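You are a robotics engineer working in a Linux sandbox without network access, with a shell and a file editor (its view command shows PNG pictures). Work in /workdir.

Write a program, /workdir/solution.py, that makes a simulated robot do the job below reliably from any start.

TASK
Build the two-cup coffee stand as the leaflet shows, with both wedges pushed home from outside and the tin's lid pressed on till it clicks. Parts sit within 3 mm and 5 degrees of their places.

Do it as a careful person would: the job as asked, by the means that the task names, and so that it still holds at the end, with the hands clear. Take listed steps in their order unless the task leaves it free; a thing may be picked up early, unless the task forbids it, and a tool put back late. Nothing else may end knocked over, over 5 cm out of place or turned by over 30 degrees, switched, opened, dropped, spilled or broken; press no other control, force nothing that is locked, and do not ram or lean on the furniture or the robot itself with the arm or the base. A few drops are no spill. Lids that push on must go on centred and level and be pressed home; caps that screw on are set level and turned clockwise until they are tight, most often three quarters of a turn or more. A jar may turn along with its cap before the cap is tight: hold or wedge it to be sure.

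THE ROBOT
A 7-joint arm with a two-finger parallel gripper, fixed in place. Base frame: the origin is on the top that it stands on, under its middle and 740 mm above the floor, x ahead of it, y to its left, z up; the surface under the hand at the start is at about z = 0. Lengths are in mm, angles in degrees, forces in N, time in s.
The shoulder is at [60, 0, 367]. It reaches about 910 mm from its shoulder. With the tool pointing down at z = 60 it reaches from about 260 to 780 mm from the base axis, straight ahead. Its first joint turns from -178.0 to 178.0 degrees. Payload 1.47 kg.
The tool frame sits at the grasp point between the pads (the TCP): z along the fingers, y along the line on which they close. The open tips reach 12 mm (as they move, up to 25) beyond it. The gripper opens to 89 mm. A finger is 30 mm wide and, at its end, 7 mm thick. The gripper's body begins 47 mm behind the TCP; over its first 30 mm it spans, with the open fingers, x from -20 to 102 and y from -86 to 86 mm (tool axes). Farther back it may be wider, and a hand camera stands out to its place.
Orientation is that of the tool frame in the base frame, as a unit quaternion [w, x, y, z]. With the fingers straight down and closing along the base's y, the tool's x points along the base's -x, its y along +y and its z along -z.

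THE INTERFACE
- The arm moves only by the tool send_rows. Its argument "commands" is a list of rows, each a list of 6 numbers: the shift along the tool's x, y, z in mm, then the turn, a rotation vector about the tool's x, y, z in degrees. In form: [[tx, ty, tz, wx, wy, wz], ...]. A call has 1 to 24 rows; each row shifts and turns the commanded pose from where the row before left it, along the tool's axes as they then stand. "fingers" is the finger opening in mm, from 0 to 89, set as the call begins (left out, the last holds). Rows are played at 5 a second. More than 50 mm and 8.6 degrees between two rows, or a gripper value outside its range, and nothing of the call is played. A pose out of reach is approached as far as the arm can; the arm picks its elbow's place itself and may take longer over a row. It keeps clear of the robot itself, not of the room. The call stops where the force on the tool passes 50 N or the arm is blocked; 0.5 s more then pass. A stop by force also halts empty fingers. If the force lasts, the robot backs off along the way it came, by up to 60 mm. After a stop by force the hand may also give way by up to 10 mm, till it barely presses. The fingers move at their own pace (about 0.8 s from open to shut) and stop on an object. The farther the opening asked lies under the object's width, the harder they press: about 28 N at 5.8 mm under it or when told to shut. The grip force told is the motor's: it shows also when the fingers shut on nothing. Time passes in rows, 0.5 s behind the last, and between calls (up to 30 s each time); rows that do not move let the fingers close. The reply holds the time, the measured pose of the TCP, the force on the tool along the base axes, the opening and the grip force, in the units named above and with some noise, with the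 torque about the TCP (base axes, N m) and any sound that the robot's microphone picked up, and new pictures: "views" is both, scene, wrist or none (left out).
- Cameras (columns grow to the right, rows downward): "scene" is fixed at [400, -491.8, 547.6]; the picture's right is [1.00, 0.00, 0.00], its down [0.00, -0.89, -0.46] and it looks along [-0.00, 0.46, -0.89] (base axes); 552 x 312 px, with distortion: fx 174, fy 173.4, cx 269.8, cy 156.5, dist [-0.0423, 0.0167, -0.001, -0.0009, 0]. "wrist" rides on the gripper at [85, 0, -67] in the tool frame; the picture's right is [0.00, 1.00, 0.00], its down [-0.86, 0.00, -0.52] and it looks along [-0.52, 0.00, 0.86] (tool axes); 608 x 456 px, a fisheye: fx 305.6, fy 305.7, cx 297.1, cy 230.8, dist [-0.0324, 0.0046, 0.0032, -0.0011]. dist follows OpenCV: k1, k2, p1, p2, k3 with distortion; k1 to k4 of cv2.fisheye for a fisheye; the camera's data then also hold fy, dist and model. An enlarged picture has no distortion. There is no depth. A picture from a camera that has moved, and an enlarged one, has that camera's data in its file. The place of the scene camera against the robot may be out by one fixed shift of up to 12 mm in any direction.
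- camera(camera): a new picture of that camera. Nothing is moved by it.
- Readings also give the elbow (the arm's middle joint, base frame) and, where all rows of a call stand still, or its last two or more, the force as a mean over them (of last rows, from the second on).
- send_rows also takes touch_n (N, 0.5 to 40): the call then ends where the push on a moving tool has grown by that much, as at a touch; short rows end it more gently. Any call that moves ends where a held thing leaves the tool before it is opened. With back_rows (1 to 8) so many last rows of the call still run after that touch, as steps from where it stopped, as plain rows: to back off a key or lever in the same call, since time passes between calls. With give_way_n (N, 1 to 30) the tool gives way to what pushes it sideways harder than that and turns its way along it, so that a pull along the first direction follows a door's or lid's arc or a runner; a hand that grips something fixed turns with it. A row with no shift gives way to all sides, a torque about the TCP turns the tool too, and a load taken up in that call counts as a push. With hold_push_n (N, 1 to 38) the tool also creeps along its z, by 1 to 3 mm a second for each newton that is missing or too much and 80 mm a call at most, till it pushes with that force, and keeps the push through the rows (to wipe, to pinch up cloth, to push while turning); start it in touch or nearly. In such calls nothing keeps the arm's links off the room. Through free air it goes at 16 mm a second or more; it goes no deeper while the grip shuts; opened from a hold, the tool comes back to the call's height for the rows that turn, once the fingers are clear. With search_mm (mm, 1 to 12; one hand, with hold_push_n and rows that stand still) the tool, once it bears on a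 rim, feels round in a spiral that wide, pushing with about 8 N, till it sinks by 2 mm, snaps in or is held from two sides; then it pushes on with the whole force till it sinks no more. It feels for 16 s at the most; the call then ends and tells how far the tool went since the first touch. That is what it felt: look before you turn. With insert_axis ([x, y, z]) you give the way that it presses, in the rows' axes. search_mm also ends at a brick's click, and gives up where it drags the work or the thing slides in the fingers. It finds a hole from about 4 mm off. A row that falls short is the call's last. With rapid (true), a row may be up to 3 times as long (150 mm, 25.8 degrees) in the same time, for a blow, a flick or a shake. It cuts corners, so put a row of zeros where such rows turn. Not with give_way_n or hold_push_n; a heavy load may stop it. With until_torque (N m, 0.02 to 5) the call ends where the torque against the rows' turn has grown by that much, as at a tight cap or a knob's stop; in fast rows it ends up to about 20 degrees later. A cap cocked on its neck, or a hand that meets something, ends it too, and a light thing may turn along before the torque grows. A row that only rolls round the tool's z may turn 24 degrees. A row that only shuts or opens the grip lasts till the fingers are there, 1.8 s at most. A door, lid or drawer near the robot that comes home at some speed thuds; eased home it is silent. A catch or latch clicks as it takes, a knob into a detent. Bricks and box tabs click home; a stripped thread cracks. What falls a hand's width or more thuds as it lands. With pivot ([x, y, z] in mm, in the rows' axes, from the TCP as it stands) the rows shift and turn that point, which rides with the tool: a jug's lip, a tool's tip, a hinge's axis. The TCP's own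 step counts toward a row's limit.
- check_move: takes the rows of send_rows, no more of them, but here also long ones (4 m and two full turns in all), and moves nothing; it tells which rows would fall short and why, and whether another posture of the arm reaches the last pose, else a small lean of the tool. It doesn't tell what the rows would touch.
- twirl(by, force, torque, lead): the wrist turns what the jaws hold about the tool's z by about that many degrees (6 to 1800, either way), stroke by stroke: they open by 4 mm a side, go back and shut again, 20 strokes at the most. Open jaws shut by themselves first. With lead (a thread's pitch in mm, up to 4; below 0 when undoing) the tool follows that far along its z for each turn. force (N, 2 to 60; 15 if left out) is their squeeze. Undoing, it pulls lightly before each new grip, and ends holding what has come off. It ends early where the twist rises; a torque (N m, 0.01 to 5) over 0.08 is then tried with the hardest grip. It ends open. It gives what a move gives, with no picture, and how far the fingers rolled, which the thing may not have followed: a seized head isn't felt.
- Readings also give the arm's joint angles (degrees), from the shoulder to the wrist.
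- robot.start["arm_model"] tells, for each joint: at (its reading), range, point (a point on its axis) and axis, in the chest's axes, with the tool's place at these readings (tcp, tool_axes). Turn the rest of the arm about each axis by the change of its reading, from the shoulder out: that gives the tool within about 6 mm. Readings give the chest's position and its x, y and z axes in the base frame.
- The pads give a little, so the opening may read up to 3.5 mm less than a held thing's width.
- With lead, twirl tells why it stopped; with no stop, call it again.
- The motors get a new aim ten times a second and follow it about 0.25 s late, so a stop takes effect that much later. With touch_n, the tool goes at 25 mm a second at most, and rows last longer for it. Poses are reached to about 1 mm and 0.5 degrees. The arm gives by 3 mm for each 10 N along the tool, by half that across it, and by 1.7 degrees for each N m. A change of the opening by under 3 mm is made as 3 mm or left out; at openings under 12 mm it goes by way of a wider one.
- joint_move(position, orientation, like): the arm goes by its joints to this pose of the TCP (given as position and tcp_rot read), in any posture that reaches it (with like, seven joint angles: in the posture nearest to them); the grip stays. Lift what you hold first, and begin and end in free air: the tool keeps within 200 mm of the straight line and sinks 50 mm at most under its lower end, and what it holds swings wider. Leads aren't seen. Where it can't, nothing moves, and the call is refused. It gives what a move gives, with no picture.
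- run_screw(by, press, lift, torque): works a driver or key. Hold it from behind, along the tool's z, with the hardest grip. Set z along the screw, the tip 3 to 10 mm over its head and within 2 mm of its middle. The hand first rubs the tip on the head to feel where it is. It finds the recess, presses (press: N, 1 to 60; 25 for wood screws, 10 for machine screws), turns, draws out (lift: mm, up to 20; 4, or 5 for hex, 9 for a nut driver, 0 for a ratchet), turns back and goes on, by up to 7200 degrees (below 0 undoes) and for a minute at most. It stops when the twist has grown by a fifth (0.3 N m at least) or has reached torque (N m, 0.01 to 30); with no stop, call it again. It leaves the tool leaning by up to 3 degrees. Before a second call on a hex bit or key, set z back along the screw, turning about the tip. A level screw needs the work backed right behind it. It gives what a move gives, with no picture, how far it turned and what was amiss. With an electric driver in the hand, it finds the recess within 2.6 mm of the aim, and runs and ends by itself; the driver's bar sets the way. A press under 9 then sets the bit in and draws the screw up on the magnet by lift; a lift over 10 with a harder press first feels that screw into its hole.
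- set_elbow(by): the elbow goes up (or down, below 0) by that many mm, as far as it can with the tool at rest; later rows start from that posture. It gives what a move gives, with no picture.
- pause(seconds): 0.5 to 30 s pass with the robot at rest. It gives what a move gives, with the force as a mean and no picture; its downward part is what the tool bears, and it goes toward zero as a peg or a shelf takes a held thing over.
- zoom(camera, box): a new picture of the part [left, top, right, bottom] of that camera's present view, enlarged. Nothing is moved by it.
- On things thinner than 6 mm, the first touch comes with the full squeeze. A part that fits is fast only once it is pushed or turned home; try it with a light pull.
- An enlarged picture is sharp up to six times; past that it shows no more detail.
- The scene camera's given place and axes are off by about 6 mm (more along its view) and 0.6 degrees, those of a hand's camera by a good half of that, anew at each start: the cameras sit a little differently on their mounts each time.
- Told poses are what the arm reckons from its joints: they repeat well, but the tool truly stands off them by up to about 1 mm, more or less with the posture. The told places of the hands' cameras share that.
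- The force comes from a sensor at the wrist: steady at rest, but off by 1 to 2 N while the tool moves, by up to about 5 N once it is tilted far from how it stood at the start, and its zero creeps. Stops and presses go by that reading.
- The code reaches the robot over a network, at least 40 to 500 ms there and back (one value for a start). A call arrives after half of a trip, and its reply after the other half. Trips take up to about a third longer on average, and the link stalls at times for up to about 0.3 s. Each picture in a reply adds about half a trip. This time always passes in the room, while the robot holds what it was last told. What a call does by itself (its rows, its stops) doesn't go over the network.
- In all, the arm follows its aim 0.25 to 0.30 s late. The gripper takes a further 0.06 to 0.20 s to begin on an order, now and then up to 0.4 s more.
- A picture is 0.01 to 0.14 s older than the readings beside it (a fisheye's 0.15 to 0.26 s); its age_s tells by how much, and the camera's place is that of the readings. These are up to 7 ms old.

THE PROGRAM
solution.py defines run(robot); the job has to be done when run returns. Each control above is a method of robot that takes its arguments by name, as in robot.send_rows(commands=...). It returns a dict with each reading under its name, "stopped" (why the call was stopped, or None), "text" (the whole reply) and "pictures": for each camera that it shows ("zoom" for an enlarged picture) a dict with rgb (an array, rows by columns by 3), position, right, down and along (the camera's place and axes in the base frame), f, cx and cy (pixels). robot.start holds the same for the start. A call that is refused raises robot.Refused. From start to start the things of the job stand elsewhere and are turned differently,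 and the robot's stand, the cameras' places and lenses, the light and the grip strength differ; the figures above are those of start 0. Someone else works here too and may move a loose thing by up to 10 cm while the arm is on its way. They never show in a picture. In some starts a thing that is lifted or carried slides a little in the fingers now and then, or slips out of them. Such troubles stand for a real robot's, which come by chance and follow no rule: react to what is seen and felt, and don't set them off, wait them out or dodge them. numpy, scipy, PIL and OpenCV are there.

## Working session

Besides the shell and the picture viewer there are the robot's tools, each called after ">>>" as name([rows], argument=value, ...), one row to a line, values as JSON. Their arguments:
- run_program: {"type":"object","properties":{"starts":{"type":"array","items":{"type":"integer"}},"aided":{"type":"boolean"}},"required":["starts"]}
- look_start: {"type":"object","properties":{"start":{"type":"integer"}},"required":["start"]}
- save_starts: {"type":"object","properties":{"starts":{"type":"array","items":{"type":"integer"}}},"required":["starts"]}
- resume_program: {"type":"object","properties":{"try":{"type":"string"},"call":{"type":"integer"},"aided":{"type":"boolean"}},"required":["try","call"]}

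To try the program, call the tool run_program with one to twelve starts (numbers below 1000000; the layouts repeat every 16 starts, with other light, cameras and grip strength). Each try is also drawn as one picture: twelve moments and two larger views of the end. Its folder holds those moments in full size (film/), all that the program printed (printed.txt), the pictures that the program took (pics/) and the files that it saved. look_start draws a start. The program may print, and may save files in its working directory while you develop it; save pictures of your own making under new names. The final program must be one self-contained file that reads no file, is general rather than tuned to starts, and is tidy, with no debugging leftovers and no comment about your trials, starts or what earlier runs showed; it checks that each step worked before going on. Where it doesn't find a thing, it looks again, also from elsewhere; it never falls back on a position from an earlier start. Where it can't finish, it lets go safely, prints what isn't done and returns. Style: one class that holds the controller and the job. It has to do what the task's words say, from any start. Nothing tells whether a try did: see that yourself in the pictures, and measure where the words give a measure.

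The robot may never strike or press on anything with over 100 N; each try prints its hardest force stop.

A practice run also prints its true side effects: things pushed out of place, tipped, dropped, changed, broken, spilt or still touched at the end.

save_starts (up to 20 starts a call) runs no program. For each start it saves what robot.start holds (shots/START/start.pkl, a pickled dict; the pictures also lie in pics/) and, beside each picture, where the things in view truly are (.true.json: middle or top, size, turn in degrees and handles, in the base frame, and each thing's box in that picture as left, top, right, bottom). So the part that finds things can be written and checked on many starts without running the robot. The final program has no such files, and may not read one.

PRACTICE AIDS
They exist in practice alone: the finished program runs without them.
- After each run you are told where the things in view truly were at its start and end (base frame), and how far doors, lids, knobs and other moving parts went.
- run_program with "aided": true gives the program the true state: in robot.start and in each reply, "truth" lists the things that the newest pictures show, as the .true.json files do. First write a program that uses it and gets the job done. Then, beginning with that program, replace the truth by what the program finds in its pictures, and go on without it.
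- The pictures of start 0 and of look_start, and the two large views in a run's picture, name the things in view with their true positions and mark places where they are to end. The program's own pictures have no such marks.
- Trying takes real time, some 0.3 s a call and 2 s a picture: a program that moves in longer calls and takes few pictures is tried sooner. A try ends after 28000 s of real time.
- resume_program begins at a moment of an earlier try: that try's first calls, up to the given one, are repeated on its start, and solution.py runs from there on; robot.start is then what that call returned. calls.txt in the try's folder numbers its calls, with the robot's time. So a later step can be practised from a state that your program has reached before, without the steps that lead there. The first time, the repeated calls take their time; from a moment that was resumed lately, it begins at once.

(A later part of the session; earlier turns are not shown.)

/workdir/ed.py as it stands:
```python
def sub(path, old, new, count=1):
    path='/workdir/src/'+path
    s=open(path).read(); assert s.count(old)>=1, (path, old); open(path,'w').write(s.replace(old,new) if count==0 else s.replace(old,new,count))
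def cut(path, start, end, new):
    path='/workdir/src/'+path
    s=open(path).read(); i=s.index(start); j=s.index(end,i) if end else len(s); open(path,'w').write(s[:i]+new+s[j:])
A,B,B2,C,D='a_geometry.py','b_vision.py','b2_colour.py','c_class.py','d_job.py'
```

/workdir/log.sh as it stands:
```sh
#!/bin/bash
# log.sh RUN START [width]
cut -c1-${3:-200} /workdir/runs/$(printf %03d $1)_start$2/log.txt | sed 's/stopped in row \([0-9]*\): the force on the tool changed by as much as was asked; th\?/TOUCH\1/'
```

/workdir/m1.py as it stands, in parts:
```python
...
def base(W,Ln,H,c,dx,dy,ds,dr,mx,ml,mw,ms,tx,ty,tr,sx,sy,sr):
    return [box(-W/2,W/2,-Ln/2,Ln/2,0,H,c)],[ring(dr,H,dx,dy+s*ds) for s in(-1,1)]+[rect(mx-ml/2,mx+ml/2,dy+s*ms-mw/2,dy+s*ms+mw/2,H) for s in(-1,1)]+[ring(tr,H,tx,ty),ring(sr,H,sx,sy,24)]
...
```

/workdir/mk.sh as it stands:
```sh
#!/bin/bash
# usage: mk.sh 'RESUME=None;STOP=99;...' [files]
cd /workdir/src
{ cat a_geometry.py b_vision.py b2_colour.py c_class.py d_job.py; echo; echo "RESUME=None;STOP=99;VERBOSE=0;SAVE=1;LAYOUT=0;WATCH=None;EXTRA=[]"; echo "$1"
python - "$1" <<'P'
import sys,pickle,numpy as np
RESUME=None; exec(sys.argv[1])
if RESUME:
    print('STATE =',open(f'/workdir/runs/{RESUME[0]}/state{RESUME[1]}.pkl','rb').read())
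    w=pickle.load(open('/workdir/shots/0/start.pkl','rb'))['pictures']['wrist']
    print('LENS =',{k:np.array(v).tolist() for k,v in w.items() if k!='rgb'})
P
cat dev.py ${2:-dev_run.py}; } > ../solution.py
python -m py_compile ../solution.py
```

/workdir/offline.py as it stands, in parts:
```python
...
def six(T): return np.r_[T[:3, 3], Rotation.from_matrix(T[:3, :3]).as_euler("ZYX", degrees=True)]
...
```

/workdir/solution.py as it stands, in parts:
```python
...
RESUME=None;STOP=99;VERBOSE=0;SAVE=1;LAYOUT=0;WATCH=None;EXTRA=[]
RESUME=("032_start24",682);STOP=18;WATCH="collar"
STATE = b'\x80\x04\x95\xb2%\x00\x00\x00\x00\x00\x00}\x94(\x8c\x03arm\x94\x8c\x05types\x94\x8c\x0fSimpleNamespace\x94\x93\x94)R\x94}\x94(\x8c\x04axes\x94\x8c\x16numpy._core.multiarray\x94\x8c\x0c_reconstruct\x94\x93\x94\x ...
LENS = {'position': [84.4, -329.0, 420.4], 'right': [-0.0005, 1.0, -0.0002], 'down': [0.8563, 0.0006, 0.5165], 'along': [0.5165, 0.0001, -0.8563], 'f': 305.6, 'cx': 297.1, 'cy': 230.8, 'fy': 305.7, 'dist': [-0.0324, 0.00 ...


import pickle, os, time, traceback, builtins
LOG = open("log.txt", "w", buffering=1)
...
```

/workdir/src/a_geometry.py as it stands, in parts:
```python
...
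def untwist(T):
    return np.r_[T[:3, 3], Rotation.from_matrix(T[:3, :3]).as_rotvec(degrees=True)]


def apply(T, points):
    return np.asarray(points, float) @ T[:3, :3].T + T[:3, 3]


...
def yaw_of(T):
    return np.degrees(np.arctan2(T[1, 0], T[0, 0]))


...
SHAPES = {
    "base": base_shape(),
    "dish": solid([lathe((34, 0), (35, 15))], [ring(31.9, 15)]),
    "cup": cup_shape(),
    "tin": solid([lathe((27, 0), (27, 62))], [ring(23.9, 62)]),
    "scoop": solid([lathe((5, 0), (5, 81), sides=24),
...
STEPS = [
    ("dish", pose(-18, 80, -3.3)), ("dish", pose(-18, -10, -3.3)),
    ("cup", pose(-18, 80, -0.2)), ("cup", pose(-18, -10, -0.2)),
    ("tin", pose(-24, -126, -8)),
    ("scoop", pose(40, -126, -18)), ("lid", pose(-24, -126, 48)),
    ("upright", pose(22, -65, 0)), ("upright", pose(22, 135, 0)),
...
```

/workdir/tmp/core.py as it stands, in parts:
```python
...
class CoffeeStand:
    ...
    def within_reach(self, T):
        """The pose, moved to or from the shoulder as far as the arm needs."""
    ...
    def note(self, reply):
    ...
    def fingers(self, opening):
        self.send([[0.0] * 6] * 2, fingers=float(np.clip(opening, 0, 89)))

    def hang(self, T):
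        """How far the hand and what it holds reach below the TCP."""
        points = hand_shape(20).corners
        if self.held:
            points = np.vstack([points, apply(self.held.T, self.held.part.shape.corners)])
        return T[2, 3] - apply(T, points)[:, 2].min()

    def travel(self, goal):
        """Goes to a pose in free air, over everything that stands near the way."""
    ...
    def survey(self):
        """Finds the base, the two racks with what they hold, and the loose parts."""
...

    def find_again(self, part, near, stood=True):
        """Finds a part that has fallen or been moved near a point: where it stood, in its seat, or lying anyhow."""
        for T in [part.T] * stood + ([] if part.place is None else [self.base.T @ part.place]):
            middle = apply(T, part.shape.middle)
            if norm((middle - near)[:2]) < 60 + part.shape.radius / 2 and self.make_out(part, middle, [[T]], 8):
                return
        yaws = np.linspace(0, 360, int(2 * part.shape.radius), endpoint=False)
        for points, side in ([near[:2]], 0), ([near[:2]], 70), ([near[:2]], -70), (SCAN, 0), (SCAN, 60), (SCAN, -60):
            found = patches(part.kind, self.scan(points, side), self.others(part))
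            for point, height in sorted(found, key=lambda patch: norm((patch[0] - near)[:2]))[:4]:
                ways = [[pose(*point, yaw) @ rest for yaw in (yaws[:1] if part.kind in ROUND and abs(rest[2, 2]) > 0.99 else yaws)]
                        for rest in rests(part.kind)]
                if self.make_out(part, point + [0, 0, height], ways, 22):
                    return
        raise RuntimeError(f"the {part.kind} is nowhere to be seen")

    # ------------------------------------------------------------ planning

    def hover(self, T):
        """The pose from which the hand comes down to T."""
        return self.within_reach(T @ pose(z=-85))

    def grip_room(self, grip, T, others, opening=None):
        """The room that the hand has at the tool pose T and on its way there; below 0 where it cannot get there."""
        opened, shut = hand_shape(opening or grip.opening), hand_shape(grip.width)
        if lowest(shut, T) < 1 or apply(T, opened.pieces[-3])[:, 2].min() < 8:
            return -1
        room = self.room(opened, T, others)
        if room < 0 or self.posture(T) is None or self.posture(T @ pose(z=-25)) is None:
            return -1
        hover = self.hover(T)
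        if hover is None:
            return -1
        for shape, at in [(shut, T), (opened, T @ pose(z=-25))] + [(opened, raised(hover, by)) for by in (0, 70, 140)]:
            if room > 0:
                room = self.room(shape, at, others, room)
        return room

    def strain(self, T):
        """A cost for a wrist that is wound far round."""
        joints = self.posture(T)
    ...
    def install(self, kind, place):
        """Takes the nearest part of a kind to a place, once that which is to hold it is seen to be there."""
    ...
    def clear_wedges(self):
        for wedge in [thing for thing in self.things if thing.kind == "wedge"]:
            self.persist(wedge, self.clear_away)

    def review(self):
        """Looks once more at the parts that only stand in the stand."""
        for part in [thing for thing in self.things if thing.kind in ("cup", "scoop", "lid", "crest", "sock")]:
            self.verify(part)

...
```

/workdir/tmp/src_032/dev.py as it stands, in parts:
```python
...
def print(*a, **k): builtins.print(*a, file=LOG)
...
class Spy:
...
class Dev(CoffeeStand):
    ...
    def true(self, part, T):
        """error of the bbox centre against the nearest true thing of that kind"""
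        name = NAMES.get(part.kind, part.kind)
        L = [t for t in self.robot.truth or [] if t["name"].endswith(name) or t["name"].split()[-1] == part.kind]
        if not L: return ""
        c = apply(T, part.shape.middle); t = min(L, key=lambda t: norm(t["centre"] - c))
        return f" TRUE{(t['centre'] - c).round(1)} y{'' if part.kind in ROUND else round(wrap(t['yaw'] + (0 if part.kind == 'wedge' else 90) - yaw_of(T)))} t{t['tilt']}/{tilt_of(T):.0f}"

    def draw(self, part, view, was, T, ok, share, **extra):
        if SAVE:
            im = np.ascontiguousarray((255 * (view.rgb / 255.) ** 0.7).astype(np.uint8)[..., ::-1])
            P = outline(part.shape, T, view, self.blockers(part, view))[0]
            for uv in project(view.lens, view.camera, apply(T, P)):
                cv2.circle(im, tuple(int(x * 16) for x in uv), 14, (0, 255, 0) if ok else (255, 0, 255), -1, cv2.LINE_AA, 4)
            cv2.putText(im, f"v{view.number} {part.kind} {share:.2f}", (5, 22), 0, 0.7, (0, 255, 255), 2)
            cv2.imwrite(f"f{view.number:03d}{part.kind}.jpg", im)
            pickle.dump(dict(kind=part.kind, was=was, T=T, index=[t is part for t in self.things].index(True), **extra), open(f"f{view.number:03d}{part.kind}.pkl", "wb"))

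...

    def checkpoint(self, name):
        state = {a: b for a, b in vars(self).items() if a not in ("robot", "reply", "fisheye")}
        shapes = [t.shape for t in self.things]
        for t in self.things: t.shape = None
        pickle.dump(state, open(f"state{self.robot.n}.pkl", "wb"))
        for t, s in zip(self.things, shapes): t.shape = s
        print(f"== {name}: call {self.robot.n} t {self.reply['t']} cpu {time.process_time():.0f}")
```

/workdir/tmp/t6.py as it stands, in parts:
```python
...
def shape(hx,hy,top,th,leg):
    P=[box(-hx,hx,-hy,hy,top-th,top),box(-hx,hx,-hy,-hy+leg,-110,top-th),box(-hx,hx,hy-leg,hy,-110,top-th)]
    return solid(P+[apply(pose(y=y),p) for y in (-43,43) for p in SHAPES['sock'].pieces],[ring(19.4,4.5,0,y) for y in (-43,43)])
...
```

```bash
cd /workdir && python - <<'P'
from ed import *
cut('dev.py','    def checkpoint(self, name):',None,'''    def checkpoint(self, name):
        state = {a: b for a, b in vars(self).items() if a not in ("robot", "reply", "fisheye", "last_fit")}
        every = self.things + self.surroundings
        for t in every: t.shape = None
        pickle.dump(state, open(f"state{self.robot.n}.pkl", "wb"))
        for t in every: t.shape = SHAPES[t.kind]
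        print(f"== {name}: call {self.robot.n} t {self.reply['t']} cpu {time.process_time():.0f}")
''')
open('src/dev_run.py','w').write('''
    def find_again(self, part, near, stood=True):
        print("FIND AGAIN", part.kind, six(part.T), "near", near); super().find_again(part, near, stood); print("FOUND", six(part.T))

    def make_out(self, part, point, ways, reach):
        was, t = part.T, time.process_time()
        ok = super().make_out(part, point, ways, reach); L = self.last_fit
        print(f" make_out v{[v.number for v in L.views]} {part.kind} at {point.round()} ways {[len(w) for w in ways]} -> {ok} {L.share:.2f} {six(part.T).round(1)} {self.true(part, part.T)} cpu {time.process_time() - t:.0f}")
        for v in L.views: self.draw(part, v, was, part.T, ok, L.share, point=point)
        return ok

    def report(self, part):
        print("  SEATED", part.kind, untwist(inv(part.seat) @ part.T).round(1), "nominal", untwist(inv(self.base.T @ part.place) @ part.T)[:3], [x for x in self.sounds if x])

    def squeeze_home(self, *a):
        global VERBOSE
        was, VERBOSE = VERBOSE, 1
        try: super().squeeze_home(*a)
        finally: VERBOSE = was

    def recover(self, part, trouble):
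        print("TROUBLE", self.robot.n, self.reply["t"], trouble, "|", self.reply["text"][:300].replace("\\n", " "))
        builtins.print("trouble", self.robot.n, str(trouble)[:70])
        super().recover(part, trouble)

    def lift(self, part):
        super().lift(part)
        if part.kind in DROPS and (self.held.grip.spin is not None):
            share, height = DROPS.pop(part.kind)
            seat = self.base.T @ part.place
            goal = self.aim.copy(); goal[:2, 3] += share * (seat - part.T)[:2, 3]
            goal[2, 3] = height + self.hang(goal)
            self.travel(self.within_reach(goal))
            print("TEST DROP", part.kind, six(part.T))
            self.note(self.robot.send_rows(commands=[[0.0] * 6] * 2, fingers=float(min(89, self.width + 12))))
            self.note(self.robot.send_rows(commands=[[0.0] * 6] * 6))
            self.fingers(0)

    def build(self):
        global DROPS
        if RESUME:
            vars(self).update(pickle.loads(STATE))
            for t in self.things + self.surroundings: t.shape = SHAPES[t.kind]
        else:
            self.survey(); self.next = 0
            for t in self.things[1:]: print("  thing", t.kind, np.r_[apply(t.T, t.shape.middle), yaw_of(t.T)].round(1))
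        if isinstance(DROPS, list):
            DROPS = dict(DROPS[int(abs(self.fisheye["f"]) * 1000) % len(DROPS)]); print("DROPS", DROPS)
        todo = [(k, p) for k, p in STEPS[:2]] + [("clear", None)] + STEPS[2:] + [("review", None)]
        while self.next < min(len(todo), STOP):
            kind, place = todo[self.next]
            self.fingers(self.width)
            self.checkpoint(f"{self.next} {kind}")
            if kind == "clear": self.clear_wedges()
            elif kind == "review": self.review()
            else: self.install(kind, place)
            self.next += 1
        self.fingers(self.width)
        self.checkpoint("end")


def run(robot):
    spy = Spy(robot)
    if RESUME:
        spy.start = dict(robot.start, pictures={"wrist": dict(LENS, rgb=np.zeros((456, 608, 3), np.uint8))})
    d = Dev(spy)
    try: d.build()
    except Exception as e:
        print(traceback.format_exc()); builtins.print("FAILED at", getattr(d, "next", None), spy.n, repr(e)[:150])
''')
P
sed -i 's/WATCH=None;EXTRA=\[\]/WATCH=None;DROPS={}/' mk.sh && ./mk.sh '' && timeout 550 python offline.py
```

```text
0 wedge[#486 l30 r3->117,-530 1s] wedge[#0 l0 r12->201,-390 1s] board[#2 l25 r25->280,100 0s] wedge(#0 l0 r5) collar[#215 l-38 r19->300,-560 4s] sock(#1 l-12 r7) 9s
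1 wedge[#480 l22 r16->119,-550 1s] wedge[#0 l0 r23->197,-410 1s] board[#2 l25 r20->280,100 0s] sock(#1 l-12 r7) 5s
2 wedge[#24 l38 r10->174,-411 0s] wedge[#0 l0 r17->239,-510 0s] board[#2 l25 r22->280,100 0s] collar[#157 l-12 r25->200,-600 1s] collar[#79 l-12 r25->160,-600 1s] sock(#1 l-12 r7) 5s
3 wedge[#24 l38 r8->176,-391 0s] wedge[#0 l0 r18->215,-509 0s] board[#2 l25 r25->260,140 0s] collar[#105 l-12 r25->200,-600 0s] collar[#293 l-38 r9->300,-560 3s] sock(#1 l-12 r7) 9s
4 wedge[#24 l38 r10->282,-490 0s] wedge[#39 l0 r4->163,-410 1s] board[#2 l25 r25->280,100 0s] wedge(#39 l0 r25) collar[#159 l-22 r15->260,-580 1s] collar[#157 l-12 r25->200,-600 1s] sock(#1 l-12 r7) 7s
5 wedge[#213 l30 r14->294,-392 0s] wedge[#78 l0 r13->220,-490 0s] board[#2 l25 r24->240,200 0s] board(#0 l0 r7) sock(#2 l12 r11) 5s
6 wedge[#6 l12 r2->280,-490 1s] board[#2 l25 r25->280,100 0s] wedge(#39 l0 r25) collar[#157 l-12 r9->260,-580 1s] collar[#157 l-12 r25->200,-600 1s] sock(#1 l-12 r7) 6s
7 wedge[#468 l0 r17->280,-490 0s] wedge[#0 l0 r18->115,-409 1s] board[#2 l25 r25->280,100 0s] collar[#107 l-22 r25->260,-580 1s] sock(#1 l-12 r7) 5s
8 wedge[#213 l30 r18->176,-391 0s] wedge[#0 l0 r15->238,-510 0s] collar[#287 l-12 r16->260,-580 1s] collar[#157 l-12 r25->200,-600 1s] sock(#1 l-12 r7) 6s
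9 wedge[#51 l22 r8->265,-491 0s] board[#2 l25 r25->260,140 0s] collar[#159 l-22 r14->260,-580 1s] collar[#105 l-12 r25->200,-600 1s] sock(#1 l-12 r7) 5s
10 wedge[#480 l22 r11->121,-390 0s] wedge[#0 l0 r17->277,-510 0s] board[#2 l25 r25->280,100 0s] collar[#291 l-30 r15->260,-580 3s] collar[#53 l-12 r25->180,-600 1s] sock(#1 l-12 r7) 8s
11 wedge[#12 l22 r11->132,-394 0s] wedge[#0 l0 r15->260,-510 0s] board[#2 l25 r25->280,100 0s] collar[#157 l-12 r25->260,-580 1s] sock(#1 l-12 r7) 5s
12 wedge[#486 l30 r9->124,-391 0s] wedge[#39 l0 r18->83,-510 0s] board[#2 l25 r25->240,160 0s] board(#0 l0 r7) collar[#157 l-12 r25->200,-600 1s] sock(#1 l-12 r7) 5s
13 wedge[#486 l30 r10->190,-399 2s] board[#2 l25 r25->260,140 0s] wedge(#39 l0 r25) collar[#79 l-12 r25->200,-600 1s] sock(#1 l-12 r7) 6s
14 wedge[#24 l38 r6->180,-390 0s] wedge[#51 l22 r13->211,-505 0s] board[#2 l25 r25->260,140 0s] collar[#105 l-12 r25->180,-600 1s] collar[#159 l-22 r12->260,-580 1s] sock(#1 l-12 r7) 6s
15 wedge[#207 l22 r11->179,-390 0s] wedge[#0 l0 r13->199,-510 0s] board[#2 l25 r23->240,160 0s] collar[#157 l-12 r25->180,-600 1s] sock(#1 l-12 r7) 5s
```

>>> run_program(starts=[16,18,20,21,26,28], aided=true)

```text
start 16: the program ran to its end; ended at 69 s after 47 calls; force stops 0; side effects: none; picture: runs/034_start16/film.png
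truly, at the start (base frame, mm): drip dish middle [319.0, -499.0, 8.0], turned -92.0 degrees; enamel cup middle [89.0, -437.0, 29.0], turned -98.0 degrees; stand upright middle [440.0, 195.0, 116.0], turned -90.0 degrees; locking wedge middle [166.0, -117.0, 12.0], turned -71.0 degrees; brass collar middle [174.0, -677.0, 11.0], turned -53.0 degrees; flannel coffee sock middle [433.0, -542.0, 72.0], turned -90.0 degrees; drip dish middle [320.0, -595.0, 8.0], turned -90.0 degrees; enamel cup middle [221.0, -531.0, 29.0], turned -107.0 degrees; stand upright middle [440.0, 130.0, 116.0], turned -90.0 degrees; locking wedge middle [204.0, -253.0, 12.0], turned 97.0 degrees; brass collar middle [359.0, -718.0, 11.0], turned -63.0 degrees; flannel coffee sock middle [433.0, -628.0, 72.0], turned -90.0 degrees; name rail middle [375.0, 95.0, 36.0], turned -90.0 degrees; stand top board middle [226.0, 75.0, 7.0], turned -103.0 degrees; painted crest middle [445.0, 55.0, 42.0], turned -90.0 degrees; wooden coffee scoop middle [448.0, -17.0, 62.0], turned -90.0 degrees
truly, at the end (base frame, mm): drip dish middle [319.0, -499.0, 8.0], turned -92.0 degrees; enamel cup middle [89.0, -437.0, 29.0], turned -98.0 degrees; stand upright middle [440.0, 195.0, 116.0], turned -90.0 degrees; locking wedge middle [166.0, -117.0, 12.0], turned -71.0 degrees; brass collar middle [174.0, -677.0, 11.0], turned -53.0 degrees; flannel coffee sock middle [433.0, -542.0, 72.0], turned -90.0 degrees; drip dish middle [320.0, -595.0, 8.0], turned -90.0 degrees; enamel cup middle [221.0, -531.0, 29.0], turned -107.0 degrees; stand upright middle [440.0, 130.0, 116.0], turned -90.0 degrees; locking wedge middle [204.0, -253.0, 12.0], turned 97.0 degrees; brass collar middle [359.0, -718.0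, 11.0], turned -63.0 degrees; flannel coffee sock middle [433.0, -628.0, 72.0], turned -90.0 degrees; name rail middle [375.0, 95.0, 36.0], turned -90.0 degrees; stand top board middle [226.0, 75.0, 7.0], turned -103.0 degrees; painted crest middle [445.0, 55.0, 42.0], turned -90.0 degrees; wooden coffee scoop middle [448.0, -17.0, 62.0], turned -90.0 degrees
FAILED at None 47 ValueError('True is not in list')

start 18: the program ran to its end; ended at 66 s after 47 calls; force stops 0; side effects: none; picture: runs/034_start18/film.png
truly, at the start (base frame, mm): drip dish middle [293.0, -504.0, 8.0], turned -81.0 degrees; enamel cup middle [82.0, -439.0, 29.0], turned -86.0 degrees; stand upright middle [440.0, 195.0, 116.0], turned -90.0 degrees; locking wedge middle [88.0, -182.0, 12.0], turned -57.0 degrees; brass collar middle [157.0, -723.0, 11.0], turned -81.0 degrees; flannel coffee sock middle [433.0, -542.0, 72.0], turned -90.0 degrees; drip dish middle [300.0, -629.0, 8.0], turned -81.0 degrees; enamel cup middle [141.0, -593.0, 29.0], turned -113.0 degrees; stand upright middle [440.0, 130.0, 116.0], turned -90.0 degrees; locking wedge middle [200.0, -306.0, 12.0], turned 86.0 degrees; brass collar middle [270.0, -722.0, 11.0], turned -87.0 degrees; flannel coffee sock middle [433.0, -628.0, 72.0], turned -90.0 degrees; name rail middle [375.0, 95.0, 36.0], turned -90.0 degrees; stand top board middle [206.0, 70.0, 7.0], turned -92.0 degrees; painted crest middle [445.0, 55.0, 42.0], turned -90.0 degrees; wooden coffee scoop middle [448.0, -17.0, 62.0], turned -90.0 degrees
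truly, at the end (base frame, mm): drip dish middle [293.0, -504.0, 8.0], turned -81.0 degrees; enamel cup middle [82.0, -439.0, 29.0], turned -86.0 degrees; stand upright middle [440.0, 195.0, 116.0], turned -90.0 degrees; locking wedge middle [88.0, -182.0, 12.0], turned -57.0 degrees; brass collar middle [157.0, -723.0, 11.0], turned -81.0 degrees; flannel coffee sock middle [433.0, -542.0, 72.0], turned -90.0 degrees; drip dish middle [300.0, -629.0, 8.0], turned -81.0 degrees; enamel cup middle [141.0, -593.0, 29.0], turned -113.0 degrees; stand upright middle [440.0, 130.0, 116.0], turned -90.0 degrees; locking wedge middle [200.0, -306.0, 12.0], turned 86.0 degrees; brass collar middle [270.0, -722.0, 11.0], turned -87.0 degrees; flannel coffee sock middle [433.0, -628.0, 72.0], turned -90.0 degrees; name rail middle [375.0, 95.0, 36.0], turned -90.0 degrees; stand top board middle [206.0, 70.0, 7.0], turned -92.0 degrees; painted crest middle [445.0, 55.0, 42.0], turned -90.0 degrees; wooden coffee scoop middle [448.0, -17.0, 62.0], turned -90.0 degrees
FAILED at None 47 ValueError('True is not in list')

start 20: the program ran to its end; ended at 77 s after 47 calls; force stops 0; side effects: none; picture: runs/034_start20/film.png
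truly, at the start (base frame, mm): drip dish middle [292.0, -509.0, 8.0], turned -89.0 degrees; enamel cup middle [161.0, -476.0, 29.0], turned -110.0 degrees; stand upright middle [440.0, 195.0, 116.0], turned -90.0 degrees; locking wedge middle [131.0, -173.0, 12.0], turned -73.0 degrees; brass collar middle [214.0, -725.0, 11.0], turned -113.0 degrees; flannel coffee sock middle [433.0, -542.0, 72.0], turned -90.0 degrees; drip dish middle [307.0, -600.0, 8.0], turned -97.0 degrees; enamel cup middle [180.0, -594.0, 29.0], turned -81.0 degrees; stand upright middle [440.0, 130.0, 116.0], turned -90.0 degrees; locking wedge middle [183.0, -182.0, 12.0], turned 108.0 degrees; brass collar middle [312.0, -721.0, 11.0], turned -102.0 degrees; flannel coffee sock middle [433.0, -628.0, 72.0], turned -90.0 degrees; name rail middle [375.0, 95.0, 36.0], turned -90.0 degrees; stand top board middle [241.0, 97.0, 7.0], turned -86.0 degrees; painted crest middle [445.0, 55.0, 42.0], turned -90.0 degrees; wooden coffee scoop middle [448.0, -17.0, 62.0], turned -90.0 degrees
truly, at the end (base frame, mm): drip dish middle [292.0, -509.0, 8.0], turned -89.0 degrees; enamel cup middle [161.0, -476.0, 29.0], turned -110.0 degrees; stand upright middle [440.0, 195.0, 116.0], turned -90.0 degrees; locking wedge middle [131.0, -173.0, 12.0], turned -73.0 degrees; brass collar middle [214.0, -725.0, 11.0], turned -113.0 degrees; flannel coffee sock middle [433.0, -542.0, 72.0], turned -90.0 degrees; drip dish middle [307.0, -600.0, 8.0], turned -97.0 degrees; enamel cup middle [180.0, -594.0, 29.0], turned -81.0 degrees; stand upright middle [440.0, 130.0, 116.0], turned -90.0 degrees; locking wedge middle [183.0, -182.0, 12.0], turned 108.0 degrees; brass collar middle [312.0,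 -721.0, 11.0], turned -102.0 degrees; flannel coffee sock middle [433.0, -628.0, 72.0], turned -90.0 degrees; name rail middle [375.0, 95.0, 36.0], turned -90.0 degrees; stand top board middle [241.0, 97.0, 7.0], turned -86.0 degrees; painted crest middle [445.0, 55.0, 42.0], turned -90.0 degrees; wooden coffee scoop middle [448.0, -17.0, 62.0], turned -90.0 degrees
FAILED at None 47 ValueError('True is not in list')

start 21: the program ran to its end; ended at 75 s after 47 calls; force stops 0; side effects: none; picture: runs/034_start21/film.png
truly, at the start (base frame, mm): drip dish middle [314.0, -381.0, 8.0], turned -102.0 degrees; enamel cup middle [172.0, -382.0, 29.0], turned -75.0 degrees; stand upright middle [440.0, 295.0, 116.0], turned -90.0 degrees; locking wedge middle [181.0, -31.0, 12.0], turned -86.0 degrees; brass collar middle [229.0, -626.0, 11.0], turned -103.0 degrees; flannel coffee sock middle [433.0, -442.0, 72.0], turned -90.0 degrees; drip dish middle [279.0, -478.0, 8.0], turned -88.0 degrees; enamel cup middle [129.0, -475.0, 29.0], turned -102.0 degrees; stand upright middle [440.0, 230.0, 116.0], turned -90.0 degrees; locking wedge middle [219.0, -174.0, 12.0], turned 89.0 degrees; brass collar middle [330.0, -613.0, 11.0], turned -111.0 degrees; flannel coffee sock middle [433.0, -528.0, 72.0], turned -90.0 degrees; name rail middle [375.0, 195.0, 36.0], turned -90.0 degrees; stand top board middle [217.0, 198.0, 7.0], turned -115.0 degrees; painted crest middle [445.0, 155.0, 42.0], turned -90.0 degrees; wooden coffee scoop middle [448.0, 83.0, 62.0], turned -90.0 degrees
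truly, at the end (base frame, mm): drip dish middle [314.0, -381.0, 8.0], turned -102.0 degrees; enamel cup middle [172.0, -382.0, 29.0], turned -75.0 degrees; stand upright middle [440.0, 295.0, 116.0], turned -90.0 degrees; locking wedge middle [181.0, -31.0, 12.0], turned -86.0 degrees; brass collar middle [229.0, -626.0, 11.0], turned -103.0 degrees; flannel coffee sock middle [433.0, -442.0, 72.0], turned -90.0 degrees; drip dish middle [279.0, -478.0, 8.0], turned -88.0 degrees; enamel cup middle [129.0, -475.0, 29.0], turned -102.0 degrees; stand upright middle [440.0, 230.0, 116.0], turned -90.0 degrees; locking wedge middle [219.0, -174.0, 12.0], turned 89.0 degrees; brass collar middle [330.0, -613.0, 11.0], turned -111.0 degrees; flannel coffee sock middle [433.0, -528.0, 72.0], turned -90.0 degrees; name rail middle [375.0, 195.0, 36.0], turned -90.0 degrees; stand top board middle [217.0, 198.0, 7.0], turned -115.0 degrees; painted crest middle [445.0, 155.0, 42.0], turned -90.0 degrees; wooden coffee scoop middle [448.0, 83.0, 62.0], turned -90.0 degrees
FAILED at None 47 ValueError('True is not in list')

start 26: the program ran to its end; ended at 67 s after 47 calls; force stops 0; side effects: none; picture: runs/034_start26/film.png
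truly, at the start (base frame, mm): drip dish middle [293.0, -472.0, 8.0], turned -100.0 degrees; enamel cup middle [169.0, -500.0, 29.0], turned -80.0 degrees; stand upright middle [440.0, 195.0, 116.0], turned -90.0 degrees; locking wedge middle [132.0, -154.0, 12.0], turned -68.0 degrees; brass collar middle [184.0, -715.0, 11.0], turned -68.0 degrees; flannel coffee sock middle [433.0, -542.0, 72.0], turned -90.0 degrees; drip dish middle [286.0, -611.0, 8.0], turned -87.0 degrees; enamel cup middle [126.0, -614.0, 29.0], turned -60.0 degrees; stand upright middle [440.0, 130.0, 116.0], turned -90.0 degrees; locking wedge middle [203.0, -187.0, 12.0], turned 73.0 degrees; brass collar middle [353.0, -721.0, 11.0], turned -104.0 degrees; flannel coffee sock middle [433.0, -628.0, 72.0], turned -90.0 degrees; name rail middle [375.0, 95.0, 36.0], turned -90.0 degrees; stand top board middle [250.0, 107.0, 7.0], turned -79.0 degrees; painted crest middle [445.0, 55.0, 42.0], turned -90.0 degrees; wooden coffee scoop middle [448.0, -17.0, 62.0], turned -90.0 degrees
truly, at the end (base frame, mm): drip dish middle [293.0, -472.0, 8.0], turned -100.0 degrees; enamel cup middle [169.0, -500.0, 29.0], turned -80.0 degrees; stand upright middle [440.0, 195.0, 116.0], turned -90.0 degrees; locking wedge middle [132.0, -154.0, 12.0], turned -68.0 degrees; brass collar middle [184.0, -715.0, 11.0], turned -68.0 degrees; flannel coffee sock middle [433.0, -542.0, 72.0], turned -90.0 degrees; drip dish middle [286.0, -611.0, 8.0], turned -87.0 degrees; enamel cup middle [126.0, -614.0, 29.0], turned -60.0 degrees; stand upright middle [440.0, 130.0, 116.0], turned -90.0 degrees; locking wedge middle [203.0, -187.0, 12.0], turned 73.0 degrees; brass collar middle [353.0, -721.0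, 11.0], turned -104.0 degrees; flannel coffee sock middle [433.0, -628.0, 72.0], turned -90.0 degrees; name rail middle [375.0, 95.0, 36.0], turned -90.0 degrees; stand top board middle [250.0, 107.0, 7.0], turned -79.0 degrees; painted crest middle [445.0, 55.0, 42.0], turned -90.0 degrees; wooden coffee scoop middle [448.0, -17.0, 62.0], turned -90.0 degrees
FAILED at None 47 ValueError('True is not in list')

start 28: the program ran to its end; ended at 68 s after 47 calls; force stops 0; side effects: none; picture: runs/034_start28/film.png
truly, at the start (base frame, mm): drip dish middle [322.0, -479.0, 8.0], turned -87.0 degrees; enamel cup middle [193.0, -511.0, 29.0], turned -76.0 degrees; stand upright middle [440.0, 195.0, 116.0], turned -90.0 degrees; locking wedge middle [117.0, -148.0, 12.0], turned -112.0 degrees; brass collar middle [104.0, -691.0, 11.0], turned -70.0 degrees; flannel coffee sock middle [433.0, -542.0, 72.0], turned -90.0 degrees; drip dish middle [295.0, -574.0, 8.0], turned -100.0 degrees; enamel cup middle [148.0, -596.0, 29.0], turned -89.0 degrees; stand upright middle [440.0, 130.0, 116.0], turned -90.0 degrees; locking wedge middle [183.0, -200.0, 12.0], turned 107.0 degrees; brass collar middle [251.0, -705.0, 11.0], turned -112.0 degrees; flannel coffee sock middle [433.0, -628.0, 72.0], turned -90.0 degrees; name rail middle [375.0, 95.0, 36.0], turned -90.0 degrees; stand top board middle [219.0, 123.0, 7.0], turned -108.0 degrees; painted crest middle [445.0, 55.0, 42.0], turned -90.0 degrees; wooden coffee scoop middle [448.0, -17.0, 62.0], turned -90.0 degrees
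truly, at the end (base frame, mm): drip dish middle [322.0, -479.0, 8.0], turned -87.0 degrees; enamel cup middle [193.0, -511.0, 29.0], turned -76.0 degrees; stand upright middle [440.0, 195.0, 116.0], turned -90.0 degrees; locking wedge middle [117.0, -148.0, 12.0], turned -112.0 degrees; brass collar middle [104.0, -691.0, 11.0], turned -70.0 degrees; flannel coffee sock middle [433.0, -542.0, 72.0], turned -90.0 degrees; drip dish middle [295.0, -574.0, 8.0], turned -100.0 degrees; enamel cup middle [148.0, -596.0, 29.0], turned -89.0 degrees; stand upright middle [440.0, 130.0, 116.0], turned -90.0 degrees; locking wedge middle [183.0, -200.0, 12.0], turned 107.0 degrees; brass collar middle [251.0, -705.0, 11.0], turned -112.0 degrees; flannel coffee sock middle [433.0, -628.0, 72.0], turned -90.0 degrees; name rail middle [375.0, 95.0, 36.0], turned -90.0 degrees; stand top board middle [219.0, 123.0, 7.0], turned -108.0 degrees; painted crest middle [445.0, 55.0, 42.0], turned -90.0 degrees; wooden coffee scoop middle [448.0, -17.0, 62.0], turned -90.0 degrees
FAILED at None 47 ValueError('True is not in list')
```

```bash
cd /workdir && python - <<'P'
from ed import *
sub('dev.py','index=[t is part for t in self.things].index(True)','index=([t is part for t in self.things]+[True]).index(True)')
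P
./mk.sh '' && ./log.sh 34 16 | head -30
```

```text
 cal [-0.98  1.49 -1.67 -0.01 -0.32 -0.35] [ 315.59 -250.31   27.8    -0.12    0.      0.  ] 0.88 from [ 316.52 -256.69   27.8     0.18    0.      0.  ]
 v17 full parts rack ok 0.97 at [375.7  95.8  12.   -0.1   0.   -0. ] d [-1.7  7.3  0.  -0.   0.  -0.1]
Traceback (most recent call last):
  File "solution.py", line 1780, in run
    try: d.build()
         ~~~~~~~^^
  File "solution.py", line 1758, in build
    self.survey(); self.next = 0
    ~~~~~~~~~~~^^
  File "solution.py", line 1088, in survey
    rack = self.discover(name, views)
  File "solution.py", line 1079, in discover
    if self.confirm(part):
       ~~~~~~~~~~~~^^^^^^
  File "solution.py", line 1068, in confirm
    return self.measure(part, self.close_up(part, 22), reach=12, turns=turns, least=0.25 if part.kind in RACKS else 0.42)
           ~~~~~~~~~~~~^^^^^^^^^^^^^^^^^^^^^^^^^^^^^^^^^^^^^^^^^^^^^^^^^^^^^^^^^^^^^^^^^^^^^^^^^^^^^^^^^^^^^^^^^^^^^^^^^^
  File "solution.py", line 1680, in measure
    self.draw(part, view, was, T, ok, self.last_fit.share, a=a, k=k)
    ~~~~~~~~~^^^^^^^^^^^^^^^^^^^^^^^^^^^^^^^^^^^^^^^^^^^^^^^^^^^^^^^
  File "solution.py", line 1673, in draw
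    pickle.dump(dict(kind=part.kind, was=was, T=T, index=[t is part for t in self.things].index(True), **extra), open(f"f{view.number:03d}{part.kind}.pkl", "wb"))
                                                         ~~~~~~~~~~~~~~~~~~~~~~~~~~~~~~~~~~~~~~^^^^^^
ValueError: True is not in list
```

>>> run_program(starts=[16,18,20,21,26,28], aided=true)

```text
start 16: the program ran to its end; ended at 1471 s after 924 calls; force stops 0; side effects: none; picture: runs/035_start16/film.png
truly, at the start (base frame, mm): drip dish middle [319.0, -499.0, 8.0], turned -92.0 degrees; enamel cup middle [89.0, -437.0, 29.0], turned -98.0 degrees; stand upright middle [440.0, 195.0, 116.0], turned -90.0 degrees; locking wedge middle [166.0, -117.0, 12.0], turned -71.0 degrees; brass collar middle [174.0, -677.0, 11.0], turned -53.0 degrees; flannel coffee sock middle [433.0, -542.0, 72.0], turned -90.0 degrees; drip dish middle [320.0, -595.0, 8.0], turned -90.0 degrees; enamel cup middle [221.0, -531.0, 29.0], turned -107.0 degrees; stand upright middle [440.0, 130.0, 116.0], turned -90.0 degrees; locking wedge middle [204.0, -253.0, 12.0], turned 97.0 degrees; brass collar middle [359.0, -718.0, 11.0], turned -63.0 degrees; flannel coffee sock middle [433.0, -628.0, 72.0], turned -90.0 degrees; name rail middle [375.0, 95.0, 36.0], turned -90.0 degrees; stand top board middle [226.0, 75.0, 7.0], turned -103.0 degrees; painted crest middle [445.0, 55.0, 42.0], turned -90.0 degrees; wooden coffee scoop middle [448.0, -17.0, 62.0], turned -90.0 degrees
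truly, at the end (base frame, mm): drip dish middle [297.0, -170.0, 32.0], turned -31.0 degrees; enamel cup middle [286.0, -170.0, 57.0], turned -90.0 degrees; stand upright middle [337.0, -115.0, 120.0], turned -90.0 degrees; locking wedge middle [328.0, -116.0, 215.0], turned -90.0 degrees; brass collar middle [297.0, -170.0, 200.0], turned 3.0 degrees; flannel coffee sock middle [270.0, -171.0, 173.0], turned -90.0 degrees; drip dish middle [297.0, -261.0, 32.0], turned -89.0 degrees; enamel cup middle [286.0, -261.0, 57.0], turned -91.0 degrees; stand upright middle [337.0, -315.0, 120.0], turned -90.0 degrees; locking wedge middle [328.0, -314.0, 215.0], turned 90.0 degrees; brass collar middle [297.0, -261.0, 200.0], turned -9.0 degrees; flannel coffee sock middle [271.0, -261.0, 173.0], turned -90.0 degrees; name rail middle [354.0, -215.0, 164.0], turned -90.0 degrees; stand top board middle [312.0, -215.0, 195.0], turned -90.0 degrees; painted crest middle [351.0, -215.0, 220.0], turned -90.0 degrees; wooden coffee scoop middle [358.0, -376.0, 66.0], turned -90.0 degrees
FAILED at 19 924 RuntimeError('the cup is nowhere to be seen')

start 18: the program ran to its end; ended at 866 s after 695 calls; force stops 0; side effects: cf scoop is still touched; picture: runs/035_start18/film.png
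truly, at the start (base frame, mm): drip dish middle [293.0, -504.0, 8.0], turned -81.0 degrees; enamel cup middle [82.0, -439.0, 29.0], turned -86.0 degrees; stand upright middle [440.0, 195.0, 116.0], turned -90.0 degrees; locking wedge middle [88.0, -182.0, 12.0], turned -57.0 degrees; brass collar middle [157.0, -723.0, 11.0], turned -81.0 degrees; flannel coffee sock middle [433.0, -542.0, 72.0], turned -90.0 degrees; drip dish middle [300.0, -629.0, 8.0], turned -81.0 degrees; enamel cup middle [141.0, -593.0, 29.0], turned -113.0 degrees; stand upright middle [440.0, 130.0, 116.0], turned -90.0 degrees; locking wedge middle [200.0, -306.0, 12.0], turned 86.0 degrees; brass collar middle [270.0, -722.0, 11.0], turned -87.0 degrees; flannel coffee sock middle [433.0, -628.0, 72.0], turned -90.0 degrees; name rail middle [375.0, 95.0, 36.0], turned -90.0 degrees; stand top board middle [206.0, 70.0, 7.0], turned -92.0 degrees; painted crest middle [445.0, 55.0, 42.0], turned -90.0 degrees; wooden coffee scoop middle [448.0, -17.0, 62.0], turned -90.0 degrees
truly, at the end (base frame, mm): drip dish middle [298.0, -170.0, 32.0], turned -86.0 degrees; stand upright middle [440.0, 195.0, 116.0], turned -90.0 degrees; locking wedge middle [119.0, -520.0, 12.0], turned -57.0 degrees; brass collar middle [157.0, -723.0, 11.0], turned -81.0 degrees; flannel coffee sock middle [433.0, -542.0, 72.0], turned -90.0 degrees; drip dish middle [300.0, -261.0, 32.0], turned -51.0 degrees; enamel cup middle [289.0, -261.0, 57.0], turned -89.0 degrees; stand upright middle [440.0, 130.0, 116.0], turned -90.0 degrees; locking wedge middle [278.0, -501.0, 12.0], turned 86.0 degrees; brass collar middle [270.0, -722.0, 11.0], turned -87.0 degrees; flannel coffee sock middle [433.0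, -628.0, 72.0], turned -90.0 degrees; stand top board middle [206.0, 70.0, 7.0], turned -92.0 degrees; painted crest middle [445.0, 55.0, 42.0], turned -90.0 degrees; wooden coffee scoop middle [359.0, -376.0, 86.0], turned -90.0 degrees; small coffee tin middle [296.0, -377.0, 51.0], turned -61.0 degrees; coffee tin lid middle [129.0, -264.0, 14.0], turned -78.0 degrees
trouble 380 the scoop does not go in
trouble 443 the scoop does not go in
trouble 506 the scoop does not go in
trouble 569 the scoop does not go in
trouble 632 the scoop does not go in
FAILED at 6 695 RuntimeError('the scoop does not go in')

start 20: the program ran to its end; ended at 2023 s after 1200 calls; force stops 0; side effects: none; picture: runs/035_start20/film.png
truly, at the start (base frame, mm): drip dish middle [292.0, -509.0, 8.0], turned -89.0 degrees; enamel cup middle [161.0, -476.0, 29.0], turned -110.0 degrees; stand upright middle [440.0, 195.0, 116.0], turned -90.0 degrees; locking wedge middle [131.0, -173.0, 12.0], turned -73.0 degrees; brass collar middle [214.0, -725.0, 11.0], turned -113.0 degrees; flannel coffee sock middle [433.0, -542.0, 72.0], turned -90.0 degrees; drip dish middle [307.0, -600.0, 8.0], turned -97.0 degrees; enamel cup middle [180.0, -594.0, 29.0], turned -81.0 degrees; stand upright middle [440.0, 130.0, 116.0], turned -90.0 degrees; locking wedge middle [183.0, -182.0, 12.0], turned 108.0 degrees; brass collar middle [312.0, -721.0, 11.0], turned -102.0 degrees; flannel coffee sock middle [433.0, -628.0, 72.0], turned -90.0 degrees; name rail middle [375.0, 95.0, 36.0], turned -90.0 degrees; stand top board middle [241.0, 97.0, 7.0], turned -86.0 degrees; painted crest middle [445.0, 55.0, 42.0], turned -90.0 degrees; wooden coffee scoop middle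 [448.0, -17.0, 62.0], turned -90.0 degrees
truly, at the end (base frame, mm): drip dish middle [297.0, -171.0, 32.0], turned -59.0 degrees; enamel cup middle [286.0, -170.0, 57.0], turned -91.0 degrees; stand upright middle [337.0, -115.0, 120.0], turned -90.0 degrees; locking wedge middle [328.0, -116.0, 215.0], turned -90.0 degrees; brass collar middle [298.0, -261.0, 200.0], turned -87.0 degrees; flannel coffee sock middle [271.0, -171.0, 173.0], turned -90.0 degrees; drip dish middle [298.0, -261.0, 32.0], turned -105.0 degrees; enamel cup middle [286.0, -260.0, 57.0], turned -90.0 degrees; stand upright middle [338.0, -315.0, 120.0], turned -90.0 degrees; locking wedge middle [329.0, -314.0, 215.0], turned 90.0 degrees; brass collar middle [298.0, -171.0, 200.0], turned 17.0 degrees; flannel coffee sock middle [270.0, -261.0, 173.0], turned -90.0 degrees; name rail middle [354.0, -215.0, 164.0], turned -90.0 degrees; stand top board middle [313.0, -215.0, 195.0], turned -90.0 degrees; painted crest middle [351.0, -216.0, 220.0], turned -90.0 degrees; wooden coffee scoop middle [358.0, -377.0, 66.0], turned -90.0 degrees
trouble 87 the dish slipped out of the fingers
trouble 489 the upright does not go in
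trouble 614 the board slipped out of the fingers
trouble 812 the collar slipped out of the fingers
FAILED at 19 1200 RuntimeError('the cup is nowhere to be seen')

start 21: the program ran to its end; ended at 630 s after 380 calls; force stops 0; side effects: none; picture: runs/035_start21/film.png
truly, at the start (base frame, mm): drip dish middle [314.0, -381.0, 8.0], turned -102.0 degrees; enamel cup middle [172.0, -382.0, 29.0], turned -75.0 degrees; stand upright middle [440.0, 295.0, 116.0], turned -90.0 degrees; locking wedge middle [181.0, -31.0, 12.0], turned -86.0 degrees; brass collar middle [229.0, -626.0, 11.0], turned -103.0 degrees; flannel coffee sock middle [433.0, -442.0, 72.0], turned -90.0 degrees; drip dish middle [279.0, -478.0, 8.0], turned -88.0 degrees; enamel cup middle [129.0, -475.0, 29.0], turned -102.0 degrees; stand upright middle [440.0, 230.0, 116.0], turned -90.0 degrees; locking wedge middle [219.0, -174.0, 12.0], turned 89.0 degrees; brass collar middle [330.0, -613.0, 11.0], turned -111.0 degrees; flannel coffee sock middle [433.0, -528.0, 72.0], turned -90.0 degrees; name rail middle [375.0, 195.0, 36.0], turned -90.0 degrees; stand top board middle [217.0, 198.0, 7.0], turned -115.0 degrees; painted crest middle [445.0, 155.0, 42.0], turned -90.0 degrees; wooden coffee scoop middle [448.0, 83.0, 62.0], turned -90.0 degrees
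truly, at the end (base frame, mm): drip dish middle [298.0, -70.0, 32.0], turned -71.0 degrees; enamel cup middle [286.0, -70.0, 57.0], turned -90.0 degrees; stand upright middle [440.0, 295.0, 116.0], turned -90.0 degrees; locking wedge middle [318.0, -501.0, 12.0], turned 3.0 degrees; brass collar middle [229.0, -626.0, 11.0], turned -103.0 degrees; flannel coffee sock middle [433.0, -442.0, 72.0], turned -90.0 degrees; drip dish middle [297.0, -161.0, 32.0], turned -61.0 degrees; enamel cup middle [285.0, -160.0, 57.0], turned -91.0 degrees; stand upright middle [440.0, 230.0, 116.0], turned -90.0 degrees; locking wedge middle [279.0, -401.0, 12.0], turned 59.0 degrees; brass collar middle [330.0, -613.0, 11.0], turned -111.0 degrees; flannel coffee sock middle [433.0, -528.0, 72.0], turned -90.0 degrees; name rail middle [375.0, 195.0, 36.0], turned -90.0 degrees; stand top board middle [217.0, 198.0, 7.0], turned -115.0 degrees; painted crest middle [445.0, 155.0, 42.0], turned -90.0 degrees; wooden coffee scoop middle [138.0, -400.0, 8.0], turned 68.0 degrees
trouble 322 the scoop slipped out of the fingers
trouble 360 the hand has no room to take the scoop
trouble 365 the hand has no room to take the scoop
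trouble 370 the hand has no room to take the scoop
trouble 375 the hand has no room to take the scoop
FAILED at 6 380 RuntimeError('the hand has no room to take the scoop')

start 26: the program ran to its end; ended at 931 s after 723 calls; force stops 0; side effects: cf scoop is still touched; picture: runs/035_start26/film.png
truly, at the start (base frame, mm): drip dish middle [293.0, -472.0, 8.0], turned -100.0 degrees; enamel cup middle [169.0, -500.0, 29.0], turned -80.0 degrees; stand upright middle [440.0, 195.0, 116.0], turned -90.0 degrees; locking wedge middle [132.0, -154.0, 12.0], turned -68.0 degrees; brass collar middle [184.0, -715.0, 11.0], turned -68.0 degrees; flannel coffee sock middle [433.0, -542.0, 72.0], turned -90.0 degrees; drip dish middle [286.0, -611.0, 8.0], turned -87.0 degrees; enamel cup middle [126.0, -614.0, 29.0], turned -60.0 degrees; stand upright middle [440.0, 130.0, 116.0], turned -90.0 degrees; locking wedge middle [203.0, -187.0, 12.0], turned 73.0 degrees; brass collar middle [353.0, -721.0, 11.0], turned -104.0 degrees; flannel coffee sock middle [433.0, -628.0, 72.0], turned -90.0 degrees; name rail middle [375.0, 95.0, 36.0], turned -90.0 degrees; stand top board middle [250.0, 107.0, 7.0], turned -79.0 degrees; painted crest middle [445.0, 55.0, 42.0], turned -90.0 degrees; wooden coffee scoop middle [448.0, -17.0, 62.0], turned -90.0 degrees
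truly, at the end (base frame, mm): drip dish middle [298.0, -170.0, 32.0], turned -69.0 degrees; enamel cup middle [286.0, -170.0, 57.0], turned -88.0 degrees; stand upright middle [440.0, 195.0, 116.0], turned -90.0 degrees; locking wedge middle [101.0, -460.0, 12.0], turned -158.0 degrees; brass collar middle [184.0, -715.0, 11.0], turned -68.0 degrees; flannel coffee sock middle [433.0, -542.0, 72.0], turned -90.0 degrees; drip dish middle [300.0, -261.0, 32.0], turned -57.0 degrees; enamel cup middle [289.0, -261.0, 57.0], turned -89.0 degrees; stand upright middle [440.0, 130.0, 116.0], turned -90.0 degrees; locking wedge middle [280.0, -501.0, 12.0], turned 73.0 degrees; brass collar middle [353.0, -721.0, 11.0], turned -104.0 degrees; flannel coffee sock middle [433.0, -628.0, 72.0], turned -90.0 degrees; name rail middle [375.0, 95.0, 36.0], turned -90.0 degrees; stand top board middle [250.0, 107.0, 7.0], turned -79.0 degrees; painted crest middle [445.0, 55.0, 42.0], turned -90.0 degrees; wooden coffee scoop middle [358.0, -377.0, 86.0], turned -90.0 degrees
trouble 408 the scoop does not go in
trouble 471 the scoop does not go in
trouble 534 the scoop does not go in
trouble 597 the scoop does not go in
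trouble 660 the scoop does not go in
FAILED at 6 723 RuntimeError('the scoop does not go in')

start 28: the program ran to its end; ended at 1406 s after 886 calls; force stops 2, the hardest at 58 N; side effects: none; picture: runs/035_start28/film.png
truly, at the start (base frame, mm): drip dish middle [322.0, -479.0, 8.0], turned -87.0 degrees; enamel cup middle [193.0, -511.0, 29.0], turned -76.0 degrees; stand upright middle [440.0, 195.0, 116.0], turned -90.0 degrees; locking wedge middle [117.0, -148.0, 12.0], turned -112.0 degrees; brass collar middle [104.0, -691.0, 11.0], turned -70.0 degrees; flannel coffee sock middle [433.0, -542.0, 72.0], turned -90.0 degrees; drip dish middle [295.0, -574.0, 8.0], turned -100.0 degrees; enamel cup middle [148.0, -596.0, 29.0], turned -89.0 degrees; stand upright middle [440.0, 130.0, 116.0], turned -90.0 degrees; locking wedge middle [183.0, -200.0, 12.0], turned 107.0 degrees; brass collar middle [251.0, -705.0, 11.0], turned -112.0 degrees; flannel coffee sock middle [433.0, -628.0, 72.0], turned -90.0 degrees; name rail middle [375.0, 95.0, 36.0], turned -90.0 degrees; stand top board middle [219.0, 123.0, 7.0], turned -108.0 degrees; painted crest middle [445.0, 55.0, 42.0], turned -90.0 degrees; wooden coffee scoop middle [448.0, -17.0, 62.0], turned -90.0 degrees
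truly, at the end (base frame, mm): stand upright middle [337.0, -115.0, 120.0], turned -90.0 degrees; locking wedge middle [328.0, -314.0, 215.0], turned 90.0 degrees; brass collar middle [298.0, -261.0, 200.0], turned 51.0 degrees; flannel coffee sock middle [271.0, -170.0, 173.0], turned -90.0 degrees; enamel cup middle [287.0, -260.0, 57.0], turned -90.0 degrees; stand upright middle [337.0, -315.0, 120.0], turned -90.0 degrees; locking wedge middle [328.0, -116.0, 215.0], turned -90.0 degrees; brass collar middle [297.0, -170.0, 200.0], turned 35.0 degrees; flannel coffee sock middle [269.0, -260.0, 173.0], turned -90.0 degrees; name rail middle [353.0, -216.0, 164.0], turned -90.0 degrees; stand top board middle [312.0, -215.0, 195.0], turned -90.0 degrees; painted crest middle [351.0, -216.0, 220.0], turned -90.0 degrees; wooden coffee scoop middle [357.0, -376.0, 66.0], turned -90.0 degrees; small coffee tin middle [291.0, -376.0, 51.0], turned -62.0 degrees; coffee tin lid middle [291.0, -376.0, 90.0], turned 6.0 degrees; coffee stand base middle [315.0, -250.0, 14.0], turned -90.0 degrees
trouble 449 a move ended early: stopped in row 4: the force on the tool passed its
FAILED at 19 886 RuntimeError('the cup is nowhere to be seen')
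```

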